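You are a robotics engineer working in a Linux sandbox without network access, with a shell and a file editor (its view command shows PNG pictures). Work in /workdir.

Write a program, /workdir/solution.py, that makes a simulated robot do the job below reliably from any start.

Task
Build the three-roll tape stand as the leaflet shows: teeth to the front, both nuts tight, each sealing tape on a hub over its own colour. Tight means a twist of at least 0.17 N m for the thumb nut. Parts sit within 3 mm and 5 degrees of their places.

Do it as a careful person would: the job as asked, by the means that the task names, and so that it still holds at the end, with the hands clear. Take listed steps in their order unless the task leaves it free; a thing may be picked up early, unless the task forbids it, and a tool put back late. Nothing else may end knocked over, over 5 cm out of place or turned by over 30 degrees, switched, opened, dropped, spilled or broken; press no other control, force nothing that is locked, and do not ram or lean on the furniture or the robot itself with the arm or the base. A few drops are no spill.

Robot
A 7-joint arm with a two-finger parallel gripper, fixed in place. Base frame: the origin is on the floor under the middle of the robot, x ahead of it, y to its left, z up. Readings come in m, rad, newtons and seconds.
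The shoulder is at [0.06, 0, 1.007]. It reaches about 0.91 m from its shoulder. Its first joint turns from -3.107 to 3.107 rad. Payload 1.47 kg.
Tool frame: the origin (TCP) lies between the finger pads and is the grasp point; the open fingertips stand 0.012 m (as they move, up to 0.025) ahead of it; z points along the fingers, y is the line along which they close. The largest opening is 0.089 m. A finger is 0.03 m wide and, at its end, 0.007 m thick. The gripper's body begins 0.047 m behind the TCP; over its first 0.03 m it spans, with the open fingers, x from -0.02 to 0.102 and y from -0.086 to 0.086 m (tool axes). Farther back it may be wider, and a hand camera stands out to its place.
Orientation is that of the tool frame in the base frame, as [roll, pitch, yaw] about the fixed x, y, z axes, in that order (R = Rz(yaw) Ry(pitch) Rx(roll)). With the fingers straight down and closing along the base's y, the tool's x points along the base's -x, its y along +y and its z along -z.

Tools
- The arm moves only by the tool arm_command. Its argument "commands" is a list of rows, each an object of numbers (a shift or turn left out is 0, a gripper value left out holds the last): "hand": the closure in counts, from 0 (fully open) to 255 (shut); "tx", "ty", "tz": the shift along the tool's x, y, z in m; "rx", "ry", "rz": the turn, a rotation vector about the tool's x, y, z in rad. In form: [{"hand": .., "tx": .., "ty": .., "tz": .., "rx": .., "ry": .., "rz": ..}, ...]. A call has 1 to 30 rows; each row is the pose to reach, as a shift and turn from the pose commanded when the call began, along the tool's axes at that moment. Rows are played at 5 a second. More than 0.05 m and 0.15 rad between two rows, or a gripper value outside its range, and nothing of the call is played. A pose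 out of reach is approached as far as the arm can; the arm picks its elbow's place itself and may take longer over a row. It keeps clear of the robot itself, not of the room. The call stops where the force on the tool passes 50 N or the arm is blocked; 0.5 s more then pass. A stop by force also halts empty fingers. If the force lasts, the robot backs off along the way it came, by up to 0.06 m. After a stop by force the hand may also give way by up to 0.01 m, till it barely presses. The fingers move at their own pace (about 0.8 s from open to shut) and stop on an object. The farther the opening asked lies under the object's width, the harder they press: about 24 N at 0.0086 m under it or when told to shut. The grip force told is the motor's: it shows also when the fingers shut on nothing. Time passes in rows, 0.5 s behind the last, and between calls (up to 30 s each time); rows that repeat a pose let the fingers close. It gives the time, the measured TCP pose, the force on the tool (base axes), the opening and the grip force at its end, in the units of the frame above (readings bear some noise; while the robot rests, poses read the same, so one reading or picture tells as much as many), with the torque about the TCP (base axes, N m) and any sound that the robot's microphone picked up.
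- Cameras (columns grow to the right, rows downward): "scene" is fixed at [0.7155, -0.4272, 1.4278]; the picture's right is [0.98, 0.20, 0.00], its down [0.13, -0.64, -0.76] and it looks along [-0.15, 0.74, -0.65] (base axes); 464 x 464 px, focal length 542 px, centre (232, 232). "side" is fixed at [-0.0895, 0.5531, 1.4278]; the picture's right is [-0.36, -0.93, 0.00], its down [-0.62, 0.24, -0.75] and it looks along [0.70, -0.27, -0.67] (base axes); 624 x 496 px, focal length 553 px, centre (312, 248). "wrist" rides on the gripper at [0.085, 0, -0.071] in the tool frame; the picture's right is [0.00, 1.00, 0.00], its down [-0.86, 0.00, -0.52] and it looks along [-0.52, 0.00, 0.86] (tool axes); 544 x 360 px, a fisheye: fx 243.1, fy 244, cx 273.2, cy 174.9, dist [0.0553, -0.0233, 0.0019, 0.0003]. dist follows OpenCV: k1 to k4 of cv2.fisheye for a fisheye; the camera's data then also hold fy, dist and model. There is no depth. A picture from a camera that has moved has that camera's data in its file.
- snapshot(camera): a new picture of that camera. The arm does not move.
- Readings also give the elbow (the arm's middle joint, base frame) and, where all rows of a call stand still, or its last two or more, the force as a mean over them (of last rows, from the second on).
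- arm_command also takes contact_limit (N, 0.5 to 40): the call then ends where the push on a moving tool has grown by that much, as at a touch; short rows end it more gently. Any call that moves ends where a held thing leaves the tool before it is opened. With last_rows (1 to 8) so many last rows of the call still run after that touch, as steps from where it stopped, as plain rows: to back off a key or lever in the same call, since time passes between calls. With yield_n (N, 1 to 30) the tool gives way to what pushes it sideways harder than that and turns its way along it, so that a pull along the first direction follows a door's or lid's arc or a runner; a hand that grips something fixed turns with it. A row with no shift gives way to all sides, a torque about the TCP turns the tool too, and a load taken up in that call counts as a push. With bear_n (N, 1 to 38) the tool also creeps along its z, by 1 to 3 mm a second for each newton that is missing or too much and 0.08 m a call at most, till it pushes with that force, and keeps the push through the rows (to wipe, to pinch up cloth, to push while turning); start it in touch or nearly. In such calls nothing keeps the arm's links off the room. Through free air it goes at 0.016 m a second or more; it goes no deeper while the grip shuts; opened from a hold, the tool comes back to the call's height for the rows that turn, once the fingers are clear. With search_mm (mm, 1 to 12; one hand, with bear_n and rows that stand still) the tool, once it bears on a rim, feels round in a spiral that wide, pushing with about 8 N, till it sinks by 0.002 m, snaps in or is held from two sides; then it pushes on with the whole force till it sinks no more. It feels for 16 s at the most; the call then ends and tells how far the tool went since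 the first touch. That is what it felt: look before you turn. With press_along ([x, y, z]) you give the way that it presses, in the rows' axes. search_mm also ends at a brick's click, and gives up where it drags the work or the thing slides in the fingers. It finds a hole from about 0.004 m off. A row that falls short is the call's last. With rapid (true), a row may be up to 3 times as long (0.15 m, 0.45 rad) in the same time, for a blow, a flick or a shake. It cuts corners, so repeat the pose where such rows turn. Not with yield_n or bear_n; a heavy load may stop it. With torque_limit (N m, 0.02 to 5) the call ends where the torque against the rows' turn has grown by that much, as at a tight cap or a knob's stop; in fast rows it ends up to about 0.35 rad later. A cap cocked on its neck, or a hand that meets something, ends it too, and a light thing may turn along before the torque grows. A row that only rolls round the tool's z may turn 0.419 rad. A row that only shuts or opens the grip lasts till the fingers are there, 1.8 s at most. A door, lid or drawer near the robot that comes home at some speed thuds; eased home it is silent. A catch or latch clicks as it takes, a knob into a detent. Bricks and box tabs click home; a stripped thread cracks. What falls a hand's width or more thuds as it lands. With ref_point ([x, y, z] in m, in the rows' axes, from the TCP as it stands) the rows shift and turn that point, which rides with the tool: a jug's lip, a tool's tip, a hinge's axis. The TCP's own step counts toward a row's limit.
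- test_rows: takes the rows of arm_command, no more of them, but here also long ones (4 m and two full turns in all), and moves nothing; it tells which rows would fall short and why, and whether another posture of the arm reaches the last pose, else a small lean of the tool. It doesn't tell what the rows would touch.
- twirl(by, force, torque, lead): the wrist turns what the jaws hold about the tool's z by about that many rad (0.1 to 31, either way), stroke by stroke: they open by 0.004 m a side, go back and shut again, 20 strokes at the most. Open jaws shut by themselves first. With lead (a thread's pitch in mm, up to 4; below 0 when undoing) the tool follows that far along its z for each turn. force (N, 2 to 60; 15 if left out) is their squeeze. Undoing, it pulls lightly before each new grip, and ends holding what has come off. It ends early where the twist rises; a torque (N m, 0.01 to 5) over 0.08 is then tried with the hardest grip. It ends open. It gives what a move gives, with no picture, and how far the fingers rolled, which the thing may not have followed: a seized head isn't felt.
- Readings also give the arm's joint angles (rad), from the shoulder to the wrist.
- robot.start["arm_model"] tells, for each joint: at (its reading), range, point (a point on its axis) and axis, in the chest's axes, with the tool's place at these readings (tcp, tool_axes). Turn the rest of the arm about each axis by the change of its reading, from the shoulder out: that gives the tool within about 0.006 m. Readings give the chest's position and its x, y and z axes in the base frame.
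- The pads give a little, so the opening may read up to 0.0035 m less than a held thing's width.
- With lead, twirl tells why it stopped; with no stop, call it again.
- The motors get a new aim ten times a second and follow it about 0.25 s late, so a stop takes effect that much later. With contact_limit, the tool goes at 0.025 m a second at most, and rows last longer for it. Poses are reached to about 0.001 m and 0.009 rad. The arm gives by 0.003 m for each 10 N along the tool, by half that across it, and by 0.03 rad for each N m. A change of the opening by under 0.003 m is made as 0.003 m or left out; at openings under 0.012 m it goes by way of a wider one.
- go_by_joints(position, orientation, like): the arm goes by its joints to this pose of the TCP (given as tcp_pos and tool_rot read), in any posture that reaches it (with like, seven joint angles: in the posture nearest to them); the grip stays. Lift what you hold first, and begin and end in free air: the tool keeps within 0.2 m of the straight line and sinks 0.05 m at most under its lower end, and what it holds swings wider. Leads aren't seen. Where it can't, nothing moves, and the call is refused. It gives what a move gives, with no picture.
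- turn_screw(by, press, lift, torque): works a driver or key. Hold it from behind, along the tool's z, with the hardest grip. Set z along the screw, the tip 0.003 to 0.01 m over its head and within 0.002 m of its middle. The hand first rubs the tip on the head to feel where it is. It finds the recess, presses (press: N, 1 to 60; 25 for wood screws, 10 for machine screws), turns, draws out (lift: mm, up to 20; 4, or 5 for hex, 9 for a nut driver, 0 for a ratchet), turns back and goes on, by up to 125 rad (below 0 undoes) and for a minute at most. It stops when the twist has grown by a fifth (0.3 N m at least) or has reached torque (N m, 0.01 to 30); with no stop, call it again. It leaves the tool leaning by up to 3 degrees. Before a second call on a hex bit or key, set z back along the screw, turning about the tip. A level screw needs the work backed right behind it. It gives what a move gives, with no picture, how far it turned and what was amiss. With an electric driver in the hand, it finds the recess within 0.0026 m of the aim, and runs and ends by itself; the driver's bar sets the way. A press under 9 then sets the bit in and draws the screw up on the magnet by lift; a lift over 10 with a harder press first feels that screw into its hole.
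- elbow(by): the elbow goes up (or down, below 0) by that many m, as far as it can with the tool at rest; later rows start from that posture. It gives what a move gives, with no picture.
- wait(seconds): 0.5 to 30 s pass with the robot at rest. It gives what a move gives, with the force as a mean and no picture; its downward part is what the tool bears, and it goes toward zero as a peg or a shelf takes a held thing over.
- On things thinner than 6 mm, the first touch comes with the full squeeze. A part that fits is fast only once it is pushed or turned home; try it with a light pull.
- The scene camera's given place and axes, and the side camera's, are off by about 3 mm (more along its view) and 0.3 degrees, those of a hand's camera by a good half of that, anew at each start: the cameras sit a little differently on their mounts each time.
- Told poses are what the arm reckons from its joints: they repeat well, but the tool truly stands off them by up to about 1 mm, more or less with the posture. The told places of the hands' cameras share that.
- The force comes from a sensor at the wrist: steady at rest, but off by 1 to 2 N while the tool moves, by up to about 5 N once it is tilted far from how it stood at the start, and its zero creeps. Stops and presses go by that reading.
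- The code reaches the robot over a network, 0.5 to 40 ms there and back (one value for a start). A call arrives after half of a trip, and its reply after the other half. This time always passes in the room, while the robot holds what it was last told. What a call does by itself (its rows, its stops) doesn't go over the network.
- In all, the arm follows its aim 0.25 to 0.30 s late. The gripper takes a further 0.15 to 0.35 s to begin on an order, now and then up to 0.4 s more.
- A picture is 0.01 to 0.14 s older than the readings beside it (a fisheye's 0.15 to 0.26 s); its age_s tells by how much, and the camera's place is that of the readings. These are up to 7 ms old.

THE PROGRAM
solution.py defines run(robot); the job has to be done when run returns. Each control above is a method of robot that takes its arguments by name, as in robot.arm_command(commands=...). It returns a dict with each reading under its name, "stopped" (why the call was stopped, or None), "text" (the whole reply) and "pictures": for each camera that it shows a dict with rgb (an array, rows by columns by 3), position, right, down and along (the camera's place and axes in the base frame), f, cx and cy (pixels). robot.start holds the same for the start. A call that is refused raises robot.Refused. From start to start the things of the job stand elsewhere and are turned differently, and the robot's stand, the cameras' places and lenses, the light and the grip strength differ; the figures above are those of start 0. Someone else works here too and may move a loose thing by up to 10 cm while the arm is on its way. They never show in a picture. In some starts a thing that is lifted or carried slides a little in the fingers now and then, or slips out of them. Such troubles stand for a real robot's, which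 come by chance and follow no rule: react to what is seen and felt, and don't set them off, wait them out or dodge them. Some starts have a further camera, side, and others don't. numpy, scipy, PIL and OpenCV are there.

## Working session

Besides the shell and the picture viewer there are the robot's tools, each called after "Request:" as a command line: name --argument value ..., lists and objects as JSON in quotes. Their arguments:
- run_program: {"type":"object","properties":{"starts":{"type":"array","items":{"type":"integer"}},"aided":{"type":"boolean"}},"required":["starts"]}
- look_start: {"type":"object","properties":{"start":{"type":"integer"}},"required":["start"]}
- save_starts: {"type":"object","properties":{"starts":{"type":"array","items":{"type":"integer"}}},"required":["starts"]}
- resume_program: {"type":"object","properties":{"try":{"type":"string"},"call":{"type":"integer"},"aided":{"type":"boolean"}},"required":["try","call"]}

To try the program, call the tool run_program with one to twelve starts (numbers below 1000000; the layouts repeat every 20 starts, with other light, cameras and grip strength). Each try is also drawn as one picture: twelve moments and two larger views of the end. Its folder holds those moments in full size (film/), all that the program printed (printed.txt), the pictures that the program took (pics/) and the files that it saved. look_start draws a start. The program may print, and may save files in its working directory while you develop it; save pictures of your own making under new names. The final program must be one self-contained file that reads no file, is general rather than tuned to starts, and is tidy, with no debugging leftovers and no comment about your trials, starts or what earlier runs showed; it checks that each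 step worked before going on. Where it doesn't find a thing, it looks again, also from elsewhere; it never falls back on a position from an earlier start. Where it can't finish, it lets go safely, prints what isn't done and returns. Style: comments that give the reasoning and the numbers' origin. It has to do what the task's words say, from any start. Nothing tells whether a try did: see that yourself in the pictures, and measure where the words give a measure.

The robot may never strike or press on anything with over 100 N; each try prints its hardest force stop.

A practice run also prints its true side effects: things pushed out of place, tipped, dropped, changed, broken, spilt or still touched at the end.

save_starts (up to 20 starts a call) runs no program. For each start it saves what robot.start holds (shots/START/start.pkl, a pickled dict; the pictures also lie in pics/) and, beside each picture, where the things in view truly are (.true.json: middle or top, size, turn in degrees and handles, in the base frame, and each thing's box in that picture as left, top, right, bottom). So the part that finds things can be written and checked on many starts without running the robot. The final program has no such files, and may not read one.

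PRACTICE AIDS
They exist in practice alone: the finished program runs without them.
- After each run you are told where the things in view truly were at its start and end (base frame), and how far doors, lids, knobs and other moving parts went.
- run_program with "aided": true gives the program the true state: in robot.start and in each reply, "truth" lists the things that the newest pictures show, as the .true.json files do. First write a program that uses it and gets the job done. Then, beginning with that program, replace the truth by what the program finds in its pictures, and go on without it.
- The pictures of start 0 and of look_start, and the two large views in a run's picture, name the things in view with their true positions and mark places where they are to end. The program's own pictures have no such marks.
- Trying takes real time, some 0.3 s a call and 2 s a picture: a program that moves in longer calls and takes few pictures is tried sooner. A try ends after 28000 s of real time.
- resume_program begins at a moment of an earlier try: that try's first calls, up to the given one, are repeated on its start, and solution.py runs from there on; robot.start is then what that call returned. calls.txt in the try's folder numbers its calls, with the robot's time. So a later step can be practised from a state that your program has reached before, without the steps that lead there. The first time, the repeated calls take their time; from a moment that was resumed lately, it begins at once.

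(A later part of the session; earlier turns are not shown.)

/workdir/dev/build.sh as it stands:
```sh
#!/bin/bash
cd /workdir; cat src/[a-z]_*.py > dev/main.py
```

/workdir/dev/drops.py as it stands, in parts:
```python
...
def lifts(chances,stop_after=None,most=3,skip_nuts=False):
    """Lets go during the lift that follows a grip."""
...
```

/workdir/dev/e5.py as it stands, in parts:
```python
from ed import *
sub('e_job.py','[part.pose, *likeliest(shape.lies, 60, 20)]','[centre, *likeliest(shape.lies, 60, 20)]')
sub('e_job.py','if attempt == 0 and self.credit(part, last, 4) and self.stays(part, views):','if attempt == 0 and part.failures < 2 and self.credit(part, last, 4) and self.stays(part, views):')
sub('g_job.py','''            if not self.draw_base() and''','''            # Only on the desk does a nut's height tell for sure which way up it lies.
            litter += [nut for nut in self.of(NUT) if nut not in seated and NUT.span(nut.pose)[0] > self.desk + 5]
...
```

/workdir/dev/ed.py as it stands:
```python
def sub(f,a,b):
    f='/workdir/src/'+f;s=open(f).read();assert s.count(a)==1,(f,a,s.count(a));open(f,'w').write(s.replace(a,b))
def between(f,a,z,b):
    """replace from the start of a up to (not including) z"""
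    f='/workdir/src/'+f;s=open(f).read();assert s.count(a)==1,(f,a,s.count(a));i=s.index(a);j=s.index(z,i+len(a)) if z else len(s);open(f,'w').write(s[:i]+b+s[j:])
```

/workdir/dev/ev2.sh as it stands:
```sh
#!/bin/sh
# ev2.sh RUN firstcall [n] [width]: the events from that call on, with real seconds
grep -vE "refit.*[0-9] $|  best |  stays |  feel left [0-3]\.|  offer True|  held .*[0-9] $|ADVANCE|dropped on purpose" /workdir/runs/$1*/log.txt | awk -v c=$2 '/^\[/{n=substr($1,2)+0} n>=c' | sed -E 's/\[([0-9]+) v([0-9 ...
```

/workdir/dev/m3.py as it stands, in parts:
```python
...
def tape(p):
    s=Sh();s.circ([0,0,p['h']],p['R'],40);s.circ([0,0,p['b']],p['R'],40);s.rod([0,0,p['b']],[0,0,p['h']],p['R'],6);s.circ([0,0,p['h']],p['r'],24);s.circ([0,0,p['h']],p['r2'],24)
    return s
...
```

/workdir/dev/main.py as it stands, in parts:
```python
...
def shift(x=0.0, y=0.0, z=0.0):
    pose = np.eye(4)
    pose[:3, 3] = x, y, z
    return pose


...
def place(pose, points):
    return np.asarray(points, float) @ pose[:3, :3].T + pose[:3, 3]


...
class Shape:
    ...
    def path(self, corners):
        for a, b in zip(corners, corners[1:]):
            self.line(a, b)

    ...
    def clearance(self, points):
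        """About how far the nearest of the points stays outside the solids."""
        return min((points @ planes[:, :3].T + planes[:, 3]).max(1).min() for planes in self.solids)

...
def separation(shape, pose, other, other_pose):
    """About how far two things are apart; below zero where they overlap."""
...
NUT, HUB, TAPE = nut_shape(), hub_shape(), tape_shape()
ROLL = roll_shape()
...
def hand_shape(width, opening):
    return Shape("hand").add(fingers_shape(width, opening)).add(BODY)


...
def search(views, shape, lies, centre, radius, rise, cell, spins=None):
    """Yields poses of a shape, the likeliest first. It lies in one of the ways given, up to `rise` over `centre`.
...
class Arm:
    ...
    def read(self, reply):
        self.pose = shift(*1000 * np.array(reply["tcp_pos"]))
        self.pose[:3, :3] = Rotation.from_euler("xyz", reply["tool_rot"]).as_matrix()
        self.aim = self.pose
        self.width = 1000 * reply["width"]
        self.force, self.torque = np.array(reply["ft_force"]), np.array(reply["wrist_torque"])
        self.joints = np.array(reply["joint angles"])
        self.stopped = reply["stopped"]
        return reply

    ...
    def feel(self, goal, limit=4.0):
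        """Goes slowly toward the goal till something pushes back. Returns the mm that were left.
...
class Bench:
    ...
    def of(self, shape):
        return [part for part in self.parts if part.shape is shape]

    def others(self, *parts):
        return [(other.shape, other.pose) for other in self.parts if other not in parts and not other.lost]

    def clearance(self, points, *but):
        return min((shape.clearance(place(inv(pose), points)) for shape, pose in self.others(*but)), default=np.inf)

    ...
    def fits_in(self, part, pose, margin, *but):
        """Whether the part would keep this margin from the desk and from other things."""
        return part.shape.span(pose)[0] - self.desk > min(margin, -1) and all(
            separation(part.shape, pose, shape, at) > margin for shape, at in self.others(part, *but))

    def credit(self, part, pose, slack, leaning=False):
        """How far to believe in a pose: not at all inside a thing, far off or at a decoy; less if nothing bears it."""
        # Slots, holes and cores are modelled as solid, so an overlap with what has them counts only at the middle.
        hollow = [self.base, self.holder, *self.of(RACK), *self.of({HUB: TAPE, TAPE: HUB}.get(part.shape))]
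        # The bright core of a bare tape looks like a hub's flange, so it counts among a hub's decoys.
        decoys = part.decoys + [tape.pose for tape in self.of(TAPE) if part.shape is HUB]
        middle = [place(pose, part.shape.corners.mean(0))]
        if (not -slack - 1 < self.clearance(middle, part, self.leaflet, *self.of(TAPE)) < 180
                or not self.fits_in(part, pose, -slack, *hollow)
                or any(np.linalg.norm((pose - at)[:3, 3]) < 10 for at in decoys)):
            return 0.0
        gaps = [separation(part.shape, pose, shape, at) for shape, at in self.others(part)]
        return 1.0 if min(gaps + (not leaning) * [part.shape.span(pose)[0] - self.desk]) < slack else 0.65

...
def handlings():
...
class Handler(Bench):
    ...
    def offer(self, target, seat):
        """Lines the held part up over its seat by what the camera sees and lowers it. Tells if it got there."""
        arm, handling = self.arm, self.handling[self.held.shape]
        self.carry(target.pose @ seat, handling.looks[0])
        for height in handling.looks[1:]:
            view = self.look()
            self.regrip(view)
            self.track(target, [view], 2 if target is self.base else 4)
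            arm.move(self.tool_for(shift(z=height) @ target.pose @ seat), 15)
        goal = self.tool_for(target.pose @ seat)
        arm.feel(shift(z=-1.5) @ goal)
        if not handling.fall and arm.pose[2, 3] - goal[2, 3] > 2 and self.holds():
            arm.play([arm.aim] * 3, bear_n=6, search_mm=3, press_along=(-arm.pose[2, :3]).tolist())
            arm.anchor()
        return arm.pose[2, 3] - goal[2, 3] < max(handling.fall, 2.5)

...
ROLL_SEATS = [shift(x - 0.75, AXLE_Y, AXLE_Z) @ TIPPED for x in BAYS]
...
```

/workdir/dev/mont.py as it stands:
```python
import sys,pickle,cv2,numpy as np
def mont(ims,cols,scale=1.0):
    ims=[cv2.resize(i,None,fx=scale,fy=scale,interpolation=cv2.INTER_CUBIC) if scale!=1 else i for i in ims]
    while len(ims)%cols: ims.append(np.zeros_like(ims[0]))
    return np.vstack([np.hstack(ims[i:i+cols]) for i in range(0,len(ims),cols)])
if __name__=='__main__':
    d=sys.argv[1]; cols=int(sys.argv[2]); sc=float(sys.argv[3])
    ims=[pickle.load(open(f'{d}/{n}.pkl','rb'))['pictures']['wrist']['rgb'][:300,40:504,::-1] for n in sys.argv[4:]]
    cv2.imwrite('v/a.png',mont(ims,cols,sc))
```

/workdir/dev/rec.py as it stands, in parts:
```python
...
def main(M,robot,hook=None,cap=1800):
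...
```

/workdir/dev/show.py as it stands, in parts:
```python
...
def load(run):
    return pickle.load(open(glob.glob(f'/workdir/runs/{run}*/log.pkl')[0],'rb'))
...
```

```bash
cd /workdir && awk '/^\[/{n=substr($1,2)+0} n>=848 && n<=905' runs/044_start208/log.txt | cut -c1-150 | head -30; echo; awk '/^\[/{n=substr($1,2)+0} n>=703 && n<=740' runs/044_start204/log.txt | cut -c1-150 | head -30; cd dev && export OMP_NUM_THREADS=1 && python show.py 044_start208 4 0.75 139 142 143 144 145 146 147 148 2>&1 | tail -2
```

```text
[848 v140 1332s] choose tape on its hub ('cost 0.0 w58 lean 60/-30 room 3.5', [603.0, 232.0, 789.0], [-1.0, 0.0, 0.0])
[853 v141 1335s]   refit tape on its hub [-0.4 -0.5 -0.7  0.   0.   0. ] 0.79 
[856 v142 1337s]   refit tape on its hub [ 0.1 -0.1  0.  -0.  -0.  -0. ] 0.67 
[856 v142 1337s]   refit tape on its hub [-0.1  0.1 -0.1 -0.  -0.  -0. ] 0.73 
[857 v142 1338s]   feel left 0.9 calls 1 [ 0.8 -0.2  0.2]
[863 v143 1344s]   held tape on its hub [ 0.1 -0.1  0.7  0.8  1.9  0.7] 0.61 w58.0 err [ 0. -0. -1.] tilt 0 
[869 v144 1352s]   held tape on its hub [ 0.5 -0.3 -0.  -1.4 -1.5 -2.7] 0.65 w58.0 err [-0. -0.  0.] tilt 90 
[869 v144 1352s]   refit base [ 0.2  0.   0.2  0.   0.  -2. ] 0.54 
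[873 v145 1355s]   held tape on its hub [ 0.4  0.1 -0.1 -1.7 -2.2 -2.9] 0.67 w58.0 err [-0.  0. -0.] tilt 90 
[873 v145 1355s]   refit base [ 0.3 -0.2  0.1  0.   0.   3.4] 0.51 
[876 v145 1360s]   feel left 19.3 calls 2 [-0.3  2.1  0.1]
[876 v145 1360s]   offer False [-17.5  -1.7   3.   -5.8  -7.9  -4.6]
[882 v146 1366s]   held tape on its hub [0. 0. 0. 0. 0. 0.] 0.11 w57.6 err [-0. -0. -2.] tilt 117 
[882 v146 1366s]   refit base [ 0.6 -0.  -0.   0.   0.  -2.4] 0.54 
[886 v147 1369s]   held tape on its hub [-0.  0.  0. -0. -0.  0.] 0.11 w57.6 err [ 1.  0. -2.] tilt 117 
[886 v147 1369s]   refit base [-0.8  0.1 -0.1  0.   0.   0.9] 0.56 
Trying again: the arm fell short
[890 v147 1373s] ADVANCE ['fitting a roll of tape'] []
[900 v148 1384s]   held tape on its hub [-0. -0. -0.  0.  0. -0.] 0.11 w57.6 err [ 2.  1. -0.] tilt 29 
[903 v148 1387s]   feel left 11.1 calls 2 [0.2 0.1 0.9]

[703 v119 1032s] choose tape on its hub ('cost 0.6 w58 lean 60/-30 room 1.7', [555.0, 431.0, 788.0], [-1.0, 0.0, 0.0])
[709 v120 1039s]   refit tape on its hub [-0.3 -0.4 -0.1 -0.   0.  -0. ] 0.78 
[712 v121 1041s]   refit tape on its hub [-0.1 -0.1  0.6 -0.   0.  -0. ] 0.78 
[712 v121 1041s]   refit tape on its hub [ 0.   0.  -0.1 -0.   0.  -0. ] 0.77 
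[713 v121 1042s]   feel left 0.8 calls 1 [ 0.8 -0.4  1.2]
[719 v122 1050s]   held tape on its hub [ 0.5 -0.2  0.2  1.5  2.5  2.1] 0.75 w57.6 err [ 0.  0. -0.] tilt 0 
[726 v123 1061s]   held tape on its hub [ 0.1 -0.1  0.4 -0.4 -2.8 -0.7] 0.65 w57.6 err [ 0.  0. -0.] tilt 90 
[726 v123 1061s]   refit base [0.8 0.3 0.4 0.  0.  0.8] 0.61 
[730 v124 1065s]   held tape on its hub [ 0.2 -0.  -0.1  0.  -0.3 -0. ] 0.66 w57.6 err [-0.  0. -0.] tilt 90 
[730 v124 1065s]   refit base [ 0.1 -0.2  0.3  0.   0.   0.6] 0.55 
[733 v124 1070s]   feel left 1.5 calls 2 [2.3 1.5 1.9]
[733 v124 1070s]   offer True [ 0.2  0.6 -0.3 -1.4 -0.1 -3.5]
[738 v125 1075s]   refit base [ 0.5 -0.1  0.2  0.   0.  -1.7] 0.54 
[738 v125 1075s]   GONE tape on its hub 1 0.48/0.60 [  1   1   0 -14  71   0] err [-1. -0.  1.] tilt 95
[738 v125 1075s] ADVANCE ['fitting a roll of tape'] ['tape on its hub']
```

View /workdir/v/a.png

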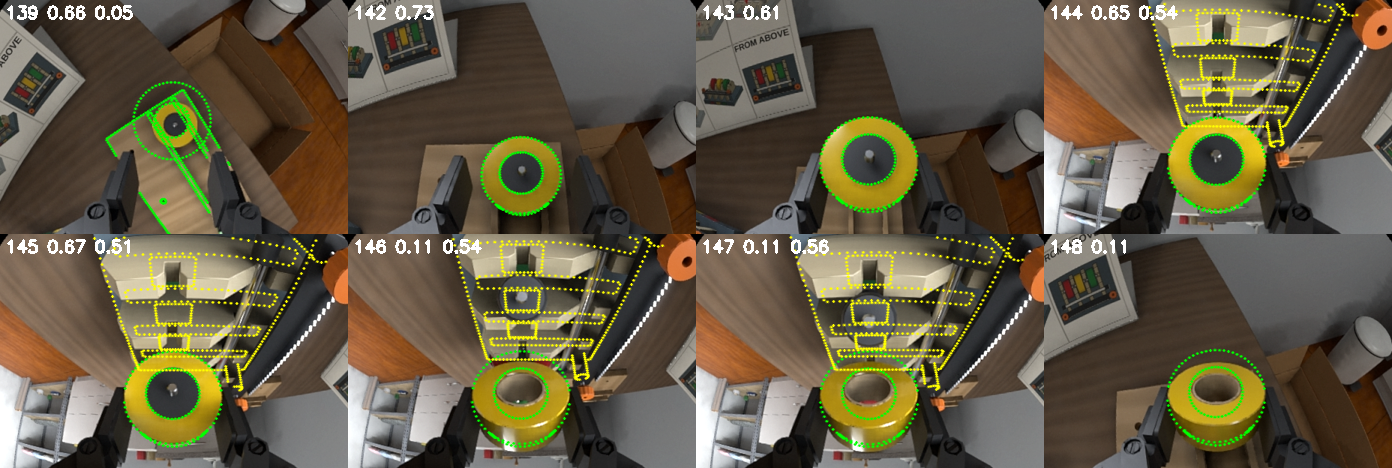

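```bash
cd /workdir/dev && sed -n 1,60p rec.py | cut -c1-220
```

```text
"""Development recorder: keeps every view, fit and call of a run, and logs the job's decisions."""
import sys,pickle,json,time,contextlib,traceback
import numpy as np
LOG={'views':[],'fits':[],'calls':[],'spies':[],'states':[]}
NAMES={'base':'tape stand base','tape on its hub':'sealing tape'}
def truth_near(M,part,pose=None):
    c=part.shape.corners;c=M.place(part.pose if pose is None else pose,(c.min(0)+c.max(0))/2)
    L=[t for d in [k[2] for k in LOG['calls'] if k[0]=='snapshot'][-1:] for t in d.get('truth',[]) if t['name']==NAMES.get(part.shape.name,part.shape.name)]
    if not L: return ''
    t=min(L,key=lambda t:np.linalg.norm(np.array(t['centre'])*1000-c))
    return f"err {(c-np.array(t['centre'])*1000).round(0)} tilt {t['tilt']}"
def g6(M,a,b): return (M.gap(a,b)*[1,1,1,1e3,1e3,1e3]).round(1)
def install(M,robot):
    np.set_printoptions(precision=1,suppress=True,linewidth=200)
    t0=time.time()
    def say(*a): print(f"[{len(LOG['calls'])} v{len(LOG['views'])-1} {time.time()-t0:.0f}s]",*a)
    init=M.View.__init__
    def vinit(s,picture,tool,width,mount,heeded=None):
        init(s,picture,tool,width,mount,heeded)
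        if heeded is not None: s.n=[i for i,d in enumerate(LOG['views']) if d['picture'] is picture][0];return
        s.n=len(LOG['views'])
        LOG['views'].append(dict(picture=picture,tool=tool.copy(),width=width,mount=mount.copy()))
    M.View.__init__=vinit
    ref=M.refine;last=[0]
    def refine(views,shape,pose,*a,**k):
        p,q=ref(views,shape,pose,*a,**k);last[0]=q
        return p,q
    M.refine=refine
    def keep(views,part,pose,q): LOG['fits'].append(dict(views=[v.n for v in views],shape=part.shape.name,after=pose.copy(),support=q,mount=views[0].mount.copy()))
    def state(s): return dict(parts=[(p.shape.name,p.pose.copy(),p.lost) for p in s.parts],more=[{k:v for k,v in vars(p).items() if k not in('shape','pose','lost')} for p in s.parts],tapes=[s.parts.index(t) for t in s.ta
    def wrap(cls,name):
        f=getattr(cls,name)
        def deco(g): setattr(cls,name,lambda s,*a,**k:g(f,s,*a,**k))
        return deco
    @wrap(M.Bench,'refit')
    def _(f,s,part,views,*a):
        b=part.pose;r=f(s,part,views,*a);keep(views,part,part.pose,last[0])
        say('  refit',part.shape.name,g6(M,b,part.pose),'%.2f'%last[0],'' if r else 'WEAK '+truth_near(M,part));return r
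    bo=M.best_of
    def best_of(views,shape,poses,*a):
        p,q=bo(views,shape,poses,*a);part=M.Part(shape,poses[0]);keep(views,part,p,q)
        say('  best',shape.name,p[:3,3].round(0),'up',p[2,:3].round(2).tolist(),'%.2f'%q,truth_near(M,part,p));return p,q
    M.best_of=best_of
    for nm in ('spy','spy_standing'):
      @wrap(M.Bench,nm)
      def _(f,s,part,views,centre,radius,**k):
        LOG['spies'].append(dict(state(s),shape=part.shape.name,pose=part.pose.copy(),views=[v.n for v in views],centre=centre.copy(),radius=radius,k=k,index=s.parts.index(part) if part in s.parts else None));n=len(LOG['
        p,q=f(s,part,views,centre,radius,**k);LOG['spies'][n]['found']=(p,q);say('spy',n,'r',radius,part.shape.name,p[:3,3].round(0),'up',p[2,:3].round(2).tolist(),'%.2f'%q,truth_near(M,part,p));return p,q
    @wrap(M.Bench,'stays')
    def _(f,s,part,views):
        if part.fast: return f(s,part,views)
        Q=[];M.refine=lambda *a,**k:(Q.append(ref(*a,**k)),Q[-1])[1]
        try: r=f(s,part,views)
        finally: M.refine=refine
        p,q=max(Q[1:],key=lambda t:t[1]);keep(views,part,part.pose,Q[0][1])
        say('  stays' if r else '  GONE',part.shape.name,len(views),'%.2f/%.2f'%(Q[0][1],q),g6(M,part.pose,p).round().astype(int),truth_near(M,part));return r
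    @wrap(M.Handler,'regrip')
    def _(f,s,view):
        b=s.grip;f(s,view);p=s.held;q=ref([view],p.shape,p.pose,(.1,.1,.1,0,0,0),reaches=(1.5,))[1];keep([view],p,p.pose,q)
        d=(M.gap(np.eye(4),s.grip@M.inv(b))*[1,1,1,1e3,1e3,1e3]).round(1)
```

```bash
cd /workdir/dev && cat > t51.py <<'E'
"""t51.py RUN first last: true places on the base (base frame) at the snapshots in that range, and the calls between"""
import sys,glob,pickle,numpy as np
L=pickle.load(open(glob.glob(f'/workdir/runs/{sys.argv[1]}*/log.pkl')[0],'rb'));a,b=map(int,sys.argv[2:4])
np.set_printoptions(precision=1,suppress=True,linewidth=200)
B=None
for n,c in enumerate(L['calls'][:b+1]):
    r=c[2];T=r.get('truth') or []
    for t in T:
        if t['name']=='tape stand base': B=t
    if n<a: continue
    y=np.radians(B['turn'] if 'turn' in B else B['yaw']);R=np.array([[np.cos(y),np.sin(y),0],[-np.sin(y),np.cos(y),0],[0,0,1]]);o=np.array([*B['centre'][:2],.730])
    loc=lambda p:R@(np.array(p)-o)*1000
    if c[0]=='snapshot':
        print(n,'snap',' '.join(f"{t['name'].split()[-1]}{loc(t['centre']).round(1).tolist()}t{t['tilt']}" for t in T if t['name'].split()[-1] in('plate','tape','hub') and abs(loc(t['centre'])[0])<70 and abs(loc(t['centre'])[1])<60).replace(' ',''))
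    elif c[0]!='wait' and 'tcp_pos' in r: print(n,c[0][:6],loc(r['tcp_pos']),'F',R@np.array(r['ft_force']),(r['stopped'] or '')[:50])
E
python - <<'E'
import glob,pickle
L=pickle.load(open(glob.glob('/workdir/runs/044_start208/log.pkl')[0],'rb'))
print([t for t in L['calls'][868][2]['truth'] if 'base' in t['name']], L['calls'][868][0])
E
```

```text
[{'name': 'tape stand base', 'centre': [0.624, 0.244, 0.769], 'size': [0.208, 0.144, 0.079], 'yaw': 121.0, 'tilt': 0, 'foot_top_z': [0.73, 0.809]}] wait
```

```bash
cd /workdir/dev && python t51.py 044_start208 868 884 | cut -c1-330; echo; python t51.py 044_start204 728 738 | cut -c1-300
```

```text
869 arm_co [  5.9  24.1 118.2] F [-0.6 -0.4 -0.6] 
871 snap plate[-63.3,-0.5,42.0]t0plate[-18.4,0.5,42.0]t6plate[22.5,0.5,42.0]t0plate[63.6,-0.9,42.0]t0tape[-43.0,23.5,58.0]t95tape[1.4,23.7,99.0]t90hub[-42.2,23.0,58.0]t97hub[1.4,23.7,98.0]t90
873 arm_co [  7.5  23.3 100.6] F [ 2.3 -0.6 -0.4] 
874 arm_co [ 8.  22.4 96.6] F [ 2.  -1.3 -0.3] stopped in row 4: the force on the tool changed by
875 arm_co [ 7.9 22.5 96.6] F [ 2.  -0.8  0.1] stopped in row 3: the force on the tool changed by
876 arm_co [  6.2  23.8 164.2] F [-0.3 -0.3 -0.7] 
877 go_by_ [  5.3  23.9 165.8] F [-0.6 -0.2 -0.6] 
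878 arm_co [  4.4  24.4 133.5] F [-0.5 -0.4 -0.5] 
880 snap plate[-61.9,-0.1,42.0]t0plate[-20.2,-0.7,42.0]t0plate[21.1,0.2,42.0]t0plate[63.6,-0.9,42.0]t0tape[-39.4,23.7,59.0]t90tape[0.5,24.2,116.0]t117hub[-40.3,24.2,60.0]t90hub[45.8,23.8,72.0]t138
882 arm_co [  5.1  24.7 118.5] F [-0.4 -0.2 -0.5] 
884 snap plate[-61.9,-0.1,42.0]t0plate[-20.2,-0.7,42.0]t0plate[21.1,0.2,42.0]t0plate[63.6,-0.9,42.0]t0tape[-39.4,23.7,59.0]t90tape[1.0,25.0,101.0]t117hub[-40.3,24.2,60.0]t90hub[45.8,23.8,72.0]t138

728 snap plate[-63.2,0.5,42.0]t0plate[-21.2,0.5,42.0]t0plate[20.9,0.5,42.0]t0plate[62.9,0.5,42.0]t0tape[-41.9,25.3,99.0]t90hub[-42.8,25.0,98.0]t90
730 arm_co [-32.1  24.7  99.4] F [-0.7  1.7 -3. ] 
731 arm_co [-33.1  24.7  77.8] F [-1.9  1.3  0.1] 
732 arm_co [-33.2  24.8  77.6] F [-2.1  1.7  1.9] 
733 arm_co [-33.   24.7  77.5] F [-0.6  1.7 -2.3] 
734 arm_co [-32.5  23.8  94.9] F [-0.3  1.5 -2.5] 
735 arm_co [-32.7  23.7 124.7] F [-0.7  1.7 -2.6] 
737 snap plate[-63.2,0.5,42.0]t0plate[-18.3,1.4,42.0]t6plate[20.9,0.5,42.0]t0plate[62.9,0.5,42.0]t0tape[-42.8,25.0,58.0]t95hub[-42.8,25.0,59.0]t96
```

```bash
cd /workdir && grep -hE "choose tape on its hub \(.*-1.0, 0.0, 0.0|choose tape on its hub \(.*, 78[89].0\]" runs/0[2-4]*/log.txt | sed -E "s/.*\('(cost [0-9.]+).*/\1/" | sort | uniq -c; grep -E "choose tape on its hub \(|(stays|GONE) tape on its hub 1" runs/044_start208/log.txt | cut -c1-130 | head -4
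cd dev && cat > t52.py <<'E'
import numpy as np,main as M
H=M.handlings()
def room(shape,seat,g,h,things,opening=None):
    tool=M.shift(z=h)@seat@g.pose;hand=M.hand_shape(g.width,opening or g.opening)
    return min(M.separation(hand,tool,s,p) for s,p in things)
plates=[(M.PLATE,M.shift(x,0,M.SLOT_FLOOR)) for x in M.SLOTS]
for g in H[M.ROLL].fitting:
    seat=M.ROLL_SEATS[0]
    print('roll cost %.1f'%g.cost,[round(room(M.ROLL,seat,g,h,plates),1) for h in (-1.5,0,2,4,6,8,10,12,14,16,22)])
for g in H[M.ROD].fitting[3:6]:
    seat=M.shift(0,M.ROD_Y,M.ROD_Z)@M.TIPPED
    print('rod cost %.1f'%g.cost,[round(room(M.ROD,seat,g,h,plates),1) for h in (-1.5,0,2,4,6,8,10,12.5)])
E
python t52.py | sed 's/np.float64//g;s/[()]//g'
cd .. ; python - <<'E'
import re,glob,collections
C=collections.defaultdict(list)
for f in sorted(glob.glob('runs/0[2-4]*/log.txt')):
    cost=None;left=None
    for l in open(f):
        m=re.search(r"choose tape on its hub \('cost ([0-9.]+) w58 lean (\S+) .*?\], \[(.*?)\]",l)
        if m: cost=(m[1],m[2])
        m=re.search(r"feel left ([0-9.]+)",l)
        if m: left=float(m[1])
        m=re.search(r"(stays|GONE) tape on its hub 1 .*tilt (\d+)",l)
        if m and cost: C[cost].append((m[1][0],int(m[2]),left))
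for k,v in sorted(C.items()): print(k,len(v),collections.Counter((a,b) for a,b,c in v),'left',sorted(round(c) for a,b,c in v)[::max(1,len(v)//12)])
E
```

```text
    102 cost 0.0
     11 cost 0.3
     78 cost 0.6
     17 cost 0.9
[606 v100 940s] choose tape on its hub ('cost 0.6 w58 lean 60/-30 room 1.6', [625.0, 196.0, 790.0], [-1.0, 0.0, 0.0])
[641 v106 981s]   GONE tape on its hub 1 0.20/0.53 [  2   0   1 -35  31   0] err [-0. -0.  2.] tilt 96
[675 v112 1099s] choose tape on its hub ('cost 0.3 w58 lean 52/-45 room -0.5', [829.0, 30.0, 767.0], [0.0, 0.0, 1.0])
[742 v123 1221s] choose tape on its hub ('cost 0.6 w58 lean 60/-30 room 4.0', [624.0, 195.0, 790.0], [-1.0, 0.0, 0.0])
roll cost 0.0 [-1.9, -0.6, -0.5, 1.3, 1.7, 3.1, 3.9, 4.3, 5.0, 5.8, 8.8]
roll cost 0.3 [-2.2, -1.5, -0.5, -0.4, 0.6, 1.6, 1.7, 2.6, 3.6, 3.9, 5.8]
roll cost 0.6 [-3.9, -3.1, -2.7, -2.1, -1.1, -0.5, -0.0, 1.0, 1.7, 2.0, 4.1]
roll cost 0.9 [-5.6, -4.9, -4.7, -3.7, -2.7, -2.7, -1.7, -0.7, -0.5, 0.6, 3.9]
rod cost 0.0 [-5.7, -4.6, -4.1, -3.1, -2.4, -1.0, 0.4, 1.7]
rod cost 1.2 [-3.7, -3.0, -1.9, -0.5, 0.9, 1.7, 2.7, 3.9]
rod cost 1.4 [-5.9, -5.9, -5.8, -4.9, -3.8, -2.9, -1.7, -0.5]
('0.0', '60/-30') 78 Counter({('s', 90): 75, ('G', 90): 2, ('s', 89): 1}) left [1, 1, 1, 2, 2, 2, 2, 2, 2, 2, 3, 3, 3]
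('0.3', '60/-30') 10 Counter({('s', 90): 9, ('s', 89): 1}) left [1, 1, 1, 2, 2, 3, 3, 3, 3, 4]
('0.6', '37/-30') 1 Counter({('s', 90): 1}) left [11]
('0.6', '41/-30') 1 Counter({('s', 90): 1}) left [10]
('0.6', '60/-30') 51 Counter({('s', 90): 42, ('G', 90): 2, ('G', 96): 2, ('s', 89): 1, ('G', 95): 1, ('G', 89): 1, ('s', 95): 1, ('s', 93): 1}) left [1, 2, 3, 6, 7, 8, 8, 8, 9, 10, 10, 11, 12]
('0.9', '41/-30') 1 Counter({('s', 90): 1}) left [14]
('0.9', '49/-30') 1 Counter({('s', 90): 1}) left [15]
('0.9', '60/-30') 9 Counter({('s', 90): 6, ('s', 91): 1, ('s', 89): 1, ('G', 90): 1}) left [12, 13, 14, 14, 15, 15, 15, 16, 16]
```

```bash
cd /workdir/dev && cat ed.py && python - <<'E'
from ed import *
sub('g_job.py','''        arm.feel(shift(z=-1.5) @ goal)
        if not handling.fall''','''        # Leaning pads would tip a loose plate away from under a roll's axle, so the roll drops in from above that.
        lows = np.arange(-1.5, handling.fall - 1 if self.held.shape is ROLL else -1)
        low = next((low for low in lows if self.room(shift(z=low) @ goal, self.grasp, self.held) > 0), lows[-1])
        arm.feel(shift(z=low) @ goal)
        if not handling.fall''')
sub('e_job.py','''        middle = [place(pose, part.shape.corners.mean(0))]
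        if (not -slack - 1 < self.clearance(middle, part, self.leaflet, *self.of(TAPE)) < 180''','''        cored = [] if part.shape is HUB else self.of(TAPE)  # a hub in a core makes a roll, which is told otherwise
        middle = [place(pose, part.shape.corners.mean(0))]
        if (not -slack - 1 < self.clearance(middle, part, self.leaflet, *cored) < 180''')
E
cd .. && sh dev/build.sh && awk 'length>120' dev/main.py; cat dev/sim.py; cat dev/t38.py | head -30
```

```text
def sub(f,a,b):
    f='/workdir/src/'+f;s=open(f).read();assert s.count(a)==1,(f,a,s.count(a));open(f,'w').write(s.replace(a,b))
def between(f,a,z,b):
    """replace from the start of a up to (not including) z"""
    f='/workdir/src/'+f;s=open(f).read();assert s.count(a)==1,(f,a,s.count(a));i=s.index(a);j=s.index(z,i+len(a)) if z else len(s);open(f,'w').write(s[:i]+b+s[j:])
"""Rebuilds a Job from a logged state, without a robot."""
from show import *
import main as M
class Fake:
    class Refused(Exception): pass
    def __init__(s,start): s.start=start
def job_from(L,state,start=0,call=None):
    st=pickle.load(open(f'/workdir/shots/{start%20}/start.pkl','rb'))
    j=Job(Fake(st))
    j.parts=[Part(SH[n] if n in SH else getattr(M,'LEAFLET'),p.copy(),l) for n,p,l in state['parts']]
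    j.base=j.of(BASE)[0];j.leaflet=(j.of(LEAFLET)+[None])[0];j.holder=(j.of(HOLDER)+[None])[0];j.desk=state['desk'];j.arm.mount[:]=state['mount']
    c=[c for c in L['calls'][:call or state['call']] if 'tcp_pos' in c[2]][-1]
    j.arm.read(c[2])
    return j
def spy_case(L,k,start=0):
    c=L['spies'][k];j=job_from(L,c,start);part=j.parts[c['index']] if c['index'] is not None else Part(SH[c['shape']],c['pose'])
    part.pose=c['pose'];V=[getview(L,i,j.arm.mount) for i in c['views']]
    return j,part,V,c
"""all fits of a search"""
from sim import *
import sys
run,k=sys.argv[1],int(sys.argv[2]);L=load(run);j,part,V,c=spy_case(L,k,int(run.split('start')[1]))
F=[];cr=j.credit;ref=M.refine;last=[0]
def refine(*a,**kw):
    r=ref(*a,**kw);last[0]=r[1];return r
M.refine=refine
def credit(p,pose,slack,leaning=False):
    r=cr(p,pose,slack,leaning)
    if slack==3: F.append(('level',pose,last[0],r))
    if slack==4: F.append(('free',pose,ref([v.without(j.others(part)) for v in V],part.shape,pose,(.1,.1,.1,0,0,0),j.others(part),(1.5,))[1]*.87,r))
    return r
j.credit=credit
p,q=j.spy(part,V,c['centre'],c['radius']);seen=[]
for kind,pose,s,r in sorted(F,key=lambda f:-f[2]):
    key=(kind,tuple((pose[:3,3]/2).round()),tuple(spun(part.shape,pose)[2,:3].round(1)))
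    if key not in seen and len(seen)<6: seen.append(key);print(run,k,kind,pose[:3,3].round(),spun(part.shape,pose)[2,:3],'%.2f'%s,r,'low %.1f'%(part.shape.span(pose)[0]-j.desk))
ims=[]
for v in V:
    u=v.project(p[:3,3]);h=int(max(part.shape.radius*1.5,30));sc=170/h
    x0,y0=int(np.clip(u[0]-h,0,544-2*h)),int(np.clip(u[1]-h,0,360-2*h))
    ims.append(cv2.resize(draw(v,[(part.shape,p,(0,255,0))] if len(ims)==1 else [],sc,(x0,y0,x0+2*h,y0+2*h),1.2),(340,340)))
cv2.imwrite(f'/workdir/v/{sys.argv[3]}.png',np.hstack(ims))
```

```bash
cd /workdir/dev && export OMP_NUM_THREADS=1 && python - <<'E'
from ed import *
between('g_job.py','''        # Leaning pads would tip a loose plate''','''        arm.feel(shift(z=low) @ goal)''','''        low = -1.5
        while part.shape is ROLL and low < handling.fall - 2 and self.room(shift(z=low) @ goal, self.grasp, part) < 0:
            low += 1  # leaning pads would tip a loose plate away from under the axle, so a roll drops the rest
''')
sub('g_job.py','''        arm, handling = self.arm, self.handling[self.held.shape]
''','''        arm, part, handling = self.arm, self.held, self.handling[self.held.shape]
''')
E
cd .. && sh dev/build.sh && awk 'length>120' dev/main.py; cd dev; for k in 32 34; do python t38.py 044_start208 $k b | head -3; done; python t38.py 044_start208 37 b | head -2;  python t38.py 044_start204 39 b | head -2; grep -hE "spy [0-9]+ r [0-9]+ roll hub" ../runs/044*/log.txt | cut -c1-130 | grep -vE "err \[ ?-?[0-3]\. +-?[0-3]\. +-?[0-3]\.\]" | head
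```

```text
044_start208 32 level [768. -29. 760.] [-0.67 -0.    0.74] 0.43 0.0 low 13.1
044_start208 32 level [766. -33. 760.] [-0.67  0.    0.74] 0.41 0.0 low 12.8
044_start208 32 free [771. -30. 762.] [-0.8  0.   0.6] 0.38 0.0 low 14.6
044_start208 34 level [769. -26. 760.] [-0.67  0.    0.74] 0.52 0.0 low 13.2
044_start208 34 level [768. -29. 761.] [-0.67  0.    0.74] 0.52 0.0 low 13.6
044_start208 34 level [769. -23. 760.] [-0.67  0.    0.74] 0.50 0.0 low 13.1
044_start208 37 level [695.  19. 758.] [-0.99  0.    0.14] 0.53 1.0 low 14.2
044_start208 37 free [695.  19. 758.] [-0.99  0.    0.14] 0.47 1.0 low 14.4
044_start204 39 level [548. 412. 813.] [-0. -0. -1.] 0.55 1.0 low 63.6
044_start204 39 level [548. 412. 787.] [-0.  0.  1.] 0.52 0.0 low 36.9
[538 v92 814s] spy 19 r 160 roll hub [731. 190. 759.] up [-0.63, -0.0, 0.77] 0.40 err [ 50. -17.   2.] tilt 80
[954 v157 1442s] spy 32 r 160 roll hub [768. -29. 760.] up [-0.67, -0.0, 0.74] 0.43 err [ 56. -62.   4.] tilt 0
[969 v160 1460s] spy 34 r 100 roll hub [769. -26. 761.] up [-0.67, 0.0, 0.74] 0.53 err [ 57. -59.   5.] tilt 0
```

```bash
cd /workdir/dev && export OMP_NUM_THREADS=1 && python - <<'E'
from ed import *
between('e_job.py','''        # The bright core of a bare tape looks''','''        gaps = [separation(part.shape, pose, shape, at) for shape, at in self.others(part)]
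        return 1.0 if''','''        # Thin parts fit into a bare tape's core. A hub in it is found with the tape, and the bright core looks like one.
        open_, shut = ([], self.of(TAPE)) if part.shape is HUB else (self.of(TAPE), [])
        decoys = [(at, 10) for at in part.decoys] + [(tape.pose, 18) for tape in shut]
        middle = [place(pose, part.shape.corners.mean(0))]
        if (not -slack - 1 < self.clearance(middle, part, self.leaflet, *open_) < 180
                or not self.fits_in(part, pose, -slack, *hollow)
                or any(np.linalg.norm((pose - at)[:3, 3]) < within for at, within in decoys)):
            return 0.0
''')
sub('e_job.py','''        # Thin parts fit into a bare tape's core. A hub in it is found with the tape, and the bright core looks like one.
''','''        # A nut fits into a bare tape's core. A hub there is found with its tape, and the bright core looks like one.
''')
E
cd .. && sh dev/build.sh && awk 'length>120' dev/main.py; r=$(grep -lE "538 v92 814s" runs/044*/log.txt | cut -d/ -f2); echo $r; sh dev/ev2.sh $r 500 14; cd dev; python t38.py $r 19 b | head -4; for k in 32 34; do python t38.py 044_start208 $k b | head -2; done
```

```text
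044_start204
506 v86 772s DROP roll hub h 31
523 v89 788s spy 17 r 120 roll holder [701 201 730] up [0, 0, 1] 0.77 err [-0 0 0] tilt 0
523 v89 789s tape is sealing tape [722 182 766] [0 0 1]
538 v92 807s spy 18 r 120 roll holder [701 202 730] up [0, 0, 1] 0.75 err [-0 1 0] tilt 0
538 v92 808s GONE roll hub 3 0.13/0.17 [ 1 0 2 69 32 1] err [ -2 16 101] tilt 80
538 v92 814s spy 19 r 160 roll hub [731 190 759] up [-0.63, 0, 0.77] 0.40 err [ 50 -17 2] tilt 80
554 v95 841s spy 20 r 300 roll hub [681 208 756] up [-0.99, 0, 0.14] 0.53 err [ 0 1 -1] tilt 80
570 v98 865s spy 21 r 120 roll holder [701 202 730] up [0, 0, 1] 0.77 err [-0 1 0] tilt 0
570 v98 874s spy 22 r 100 roll hub [682 208 756] up [-0.99, 0, 0.14] 0.59 err [ 1 1 -1] tilt 80
571 v98 877s choose roll hub None
571 v98 882s choose roll hub ('cost 0.3 w24 lean -7/-7 room 3.3', [544, 219, 743], [-1, 0, 0.1])
613 v105 923s spy 23 r 120 roll holder [701 202 730] up [0, 0, 1] 0.72 err [-0 1 1] tilt 0
613 v105 924s tape is sealing tape [722 183 766] [0 0 1]
628 v108 943s spy 24 r 120 base [519 398 729] up [0, 0, 1] 0.67 err [ 1 1 -0] tilt 0
044_start204 19 level [682. 208. 756.] [-0.99  0.    0.14] 0.55 1.0 low 13.0
044_start204 19 level [682. 209. 752.] [-0.99 -0.    0.14] 0.54 1.0 low 8.2
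044_start204 19 free [682. 208. 756.] [-0.99 -0.    0.17] 0.50 1.0 low 12.3
044_start204 19 free [682. 209. 752.] [-0.99 -0.    0.12] 0.46 1.0 low 8.0
044_start208 32 level [755. -26. 798.] [-0.67 -0.    0.74] 0.39 1.0 low 50.7
044_start208 32 free [755. -25. 798.] [-0.66  0.    0.75] 0.33 1.0 low 50.9
044_start208 34 level [768. -29. 761.] [-0.67  0.    0.74] 0.52 0.0 low 13.6
044_start208 34 free [768. -28. 761.] [-0.64  0.    0.77] 0.43 0.0 low 13.3
```

```bash
cd /workdir && cat >> dev/drops.py <<'E'
def high_rolls(then):
    """Leaves only the higher grasps for a roll."""
    def hook(M,say):
        then(M,say);H=M.handlings
        def h():
            d=H();d[M.ROLL]=d[M.ROLL]._replace(fitting=d[M.ROLL].fitting[2:]);return d
        M.handlings=h
    return hook
E
cat > solution.py <<'E'
import sys; sys.path.insert(0,'/workdir/dev')
import rec,main,drops
def run(robot): rec.main(main,robot,drops.high_rolls(drops.lifts({'roll hub':.4,'tape on its hub':.4},stop_after=['plate','tape'],most=3)),cap=2400)
E
```

```text
(no output)
```

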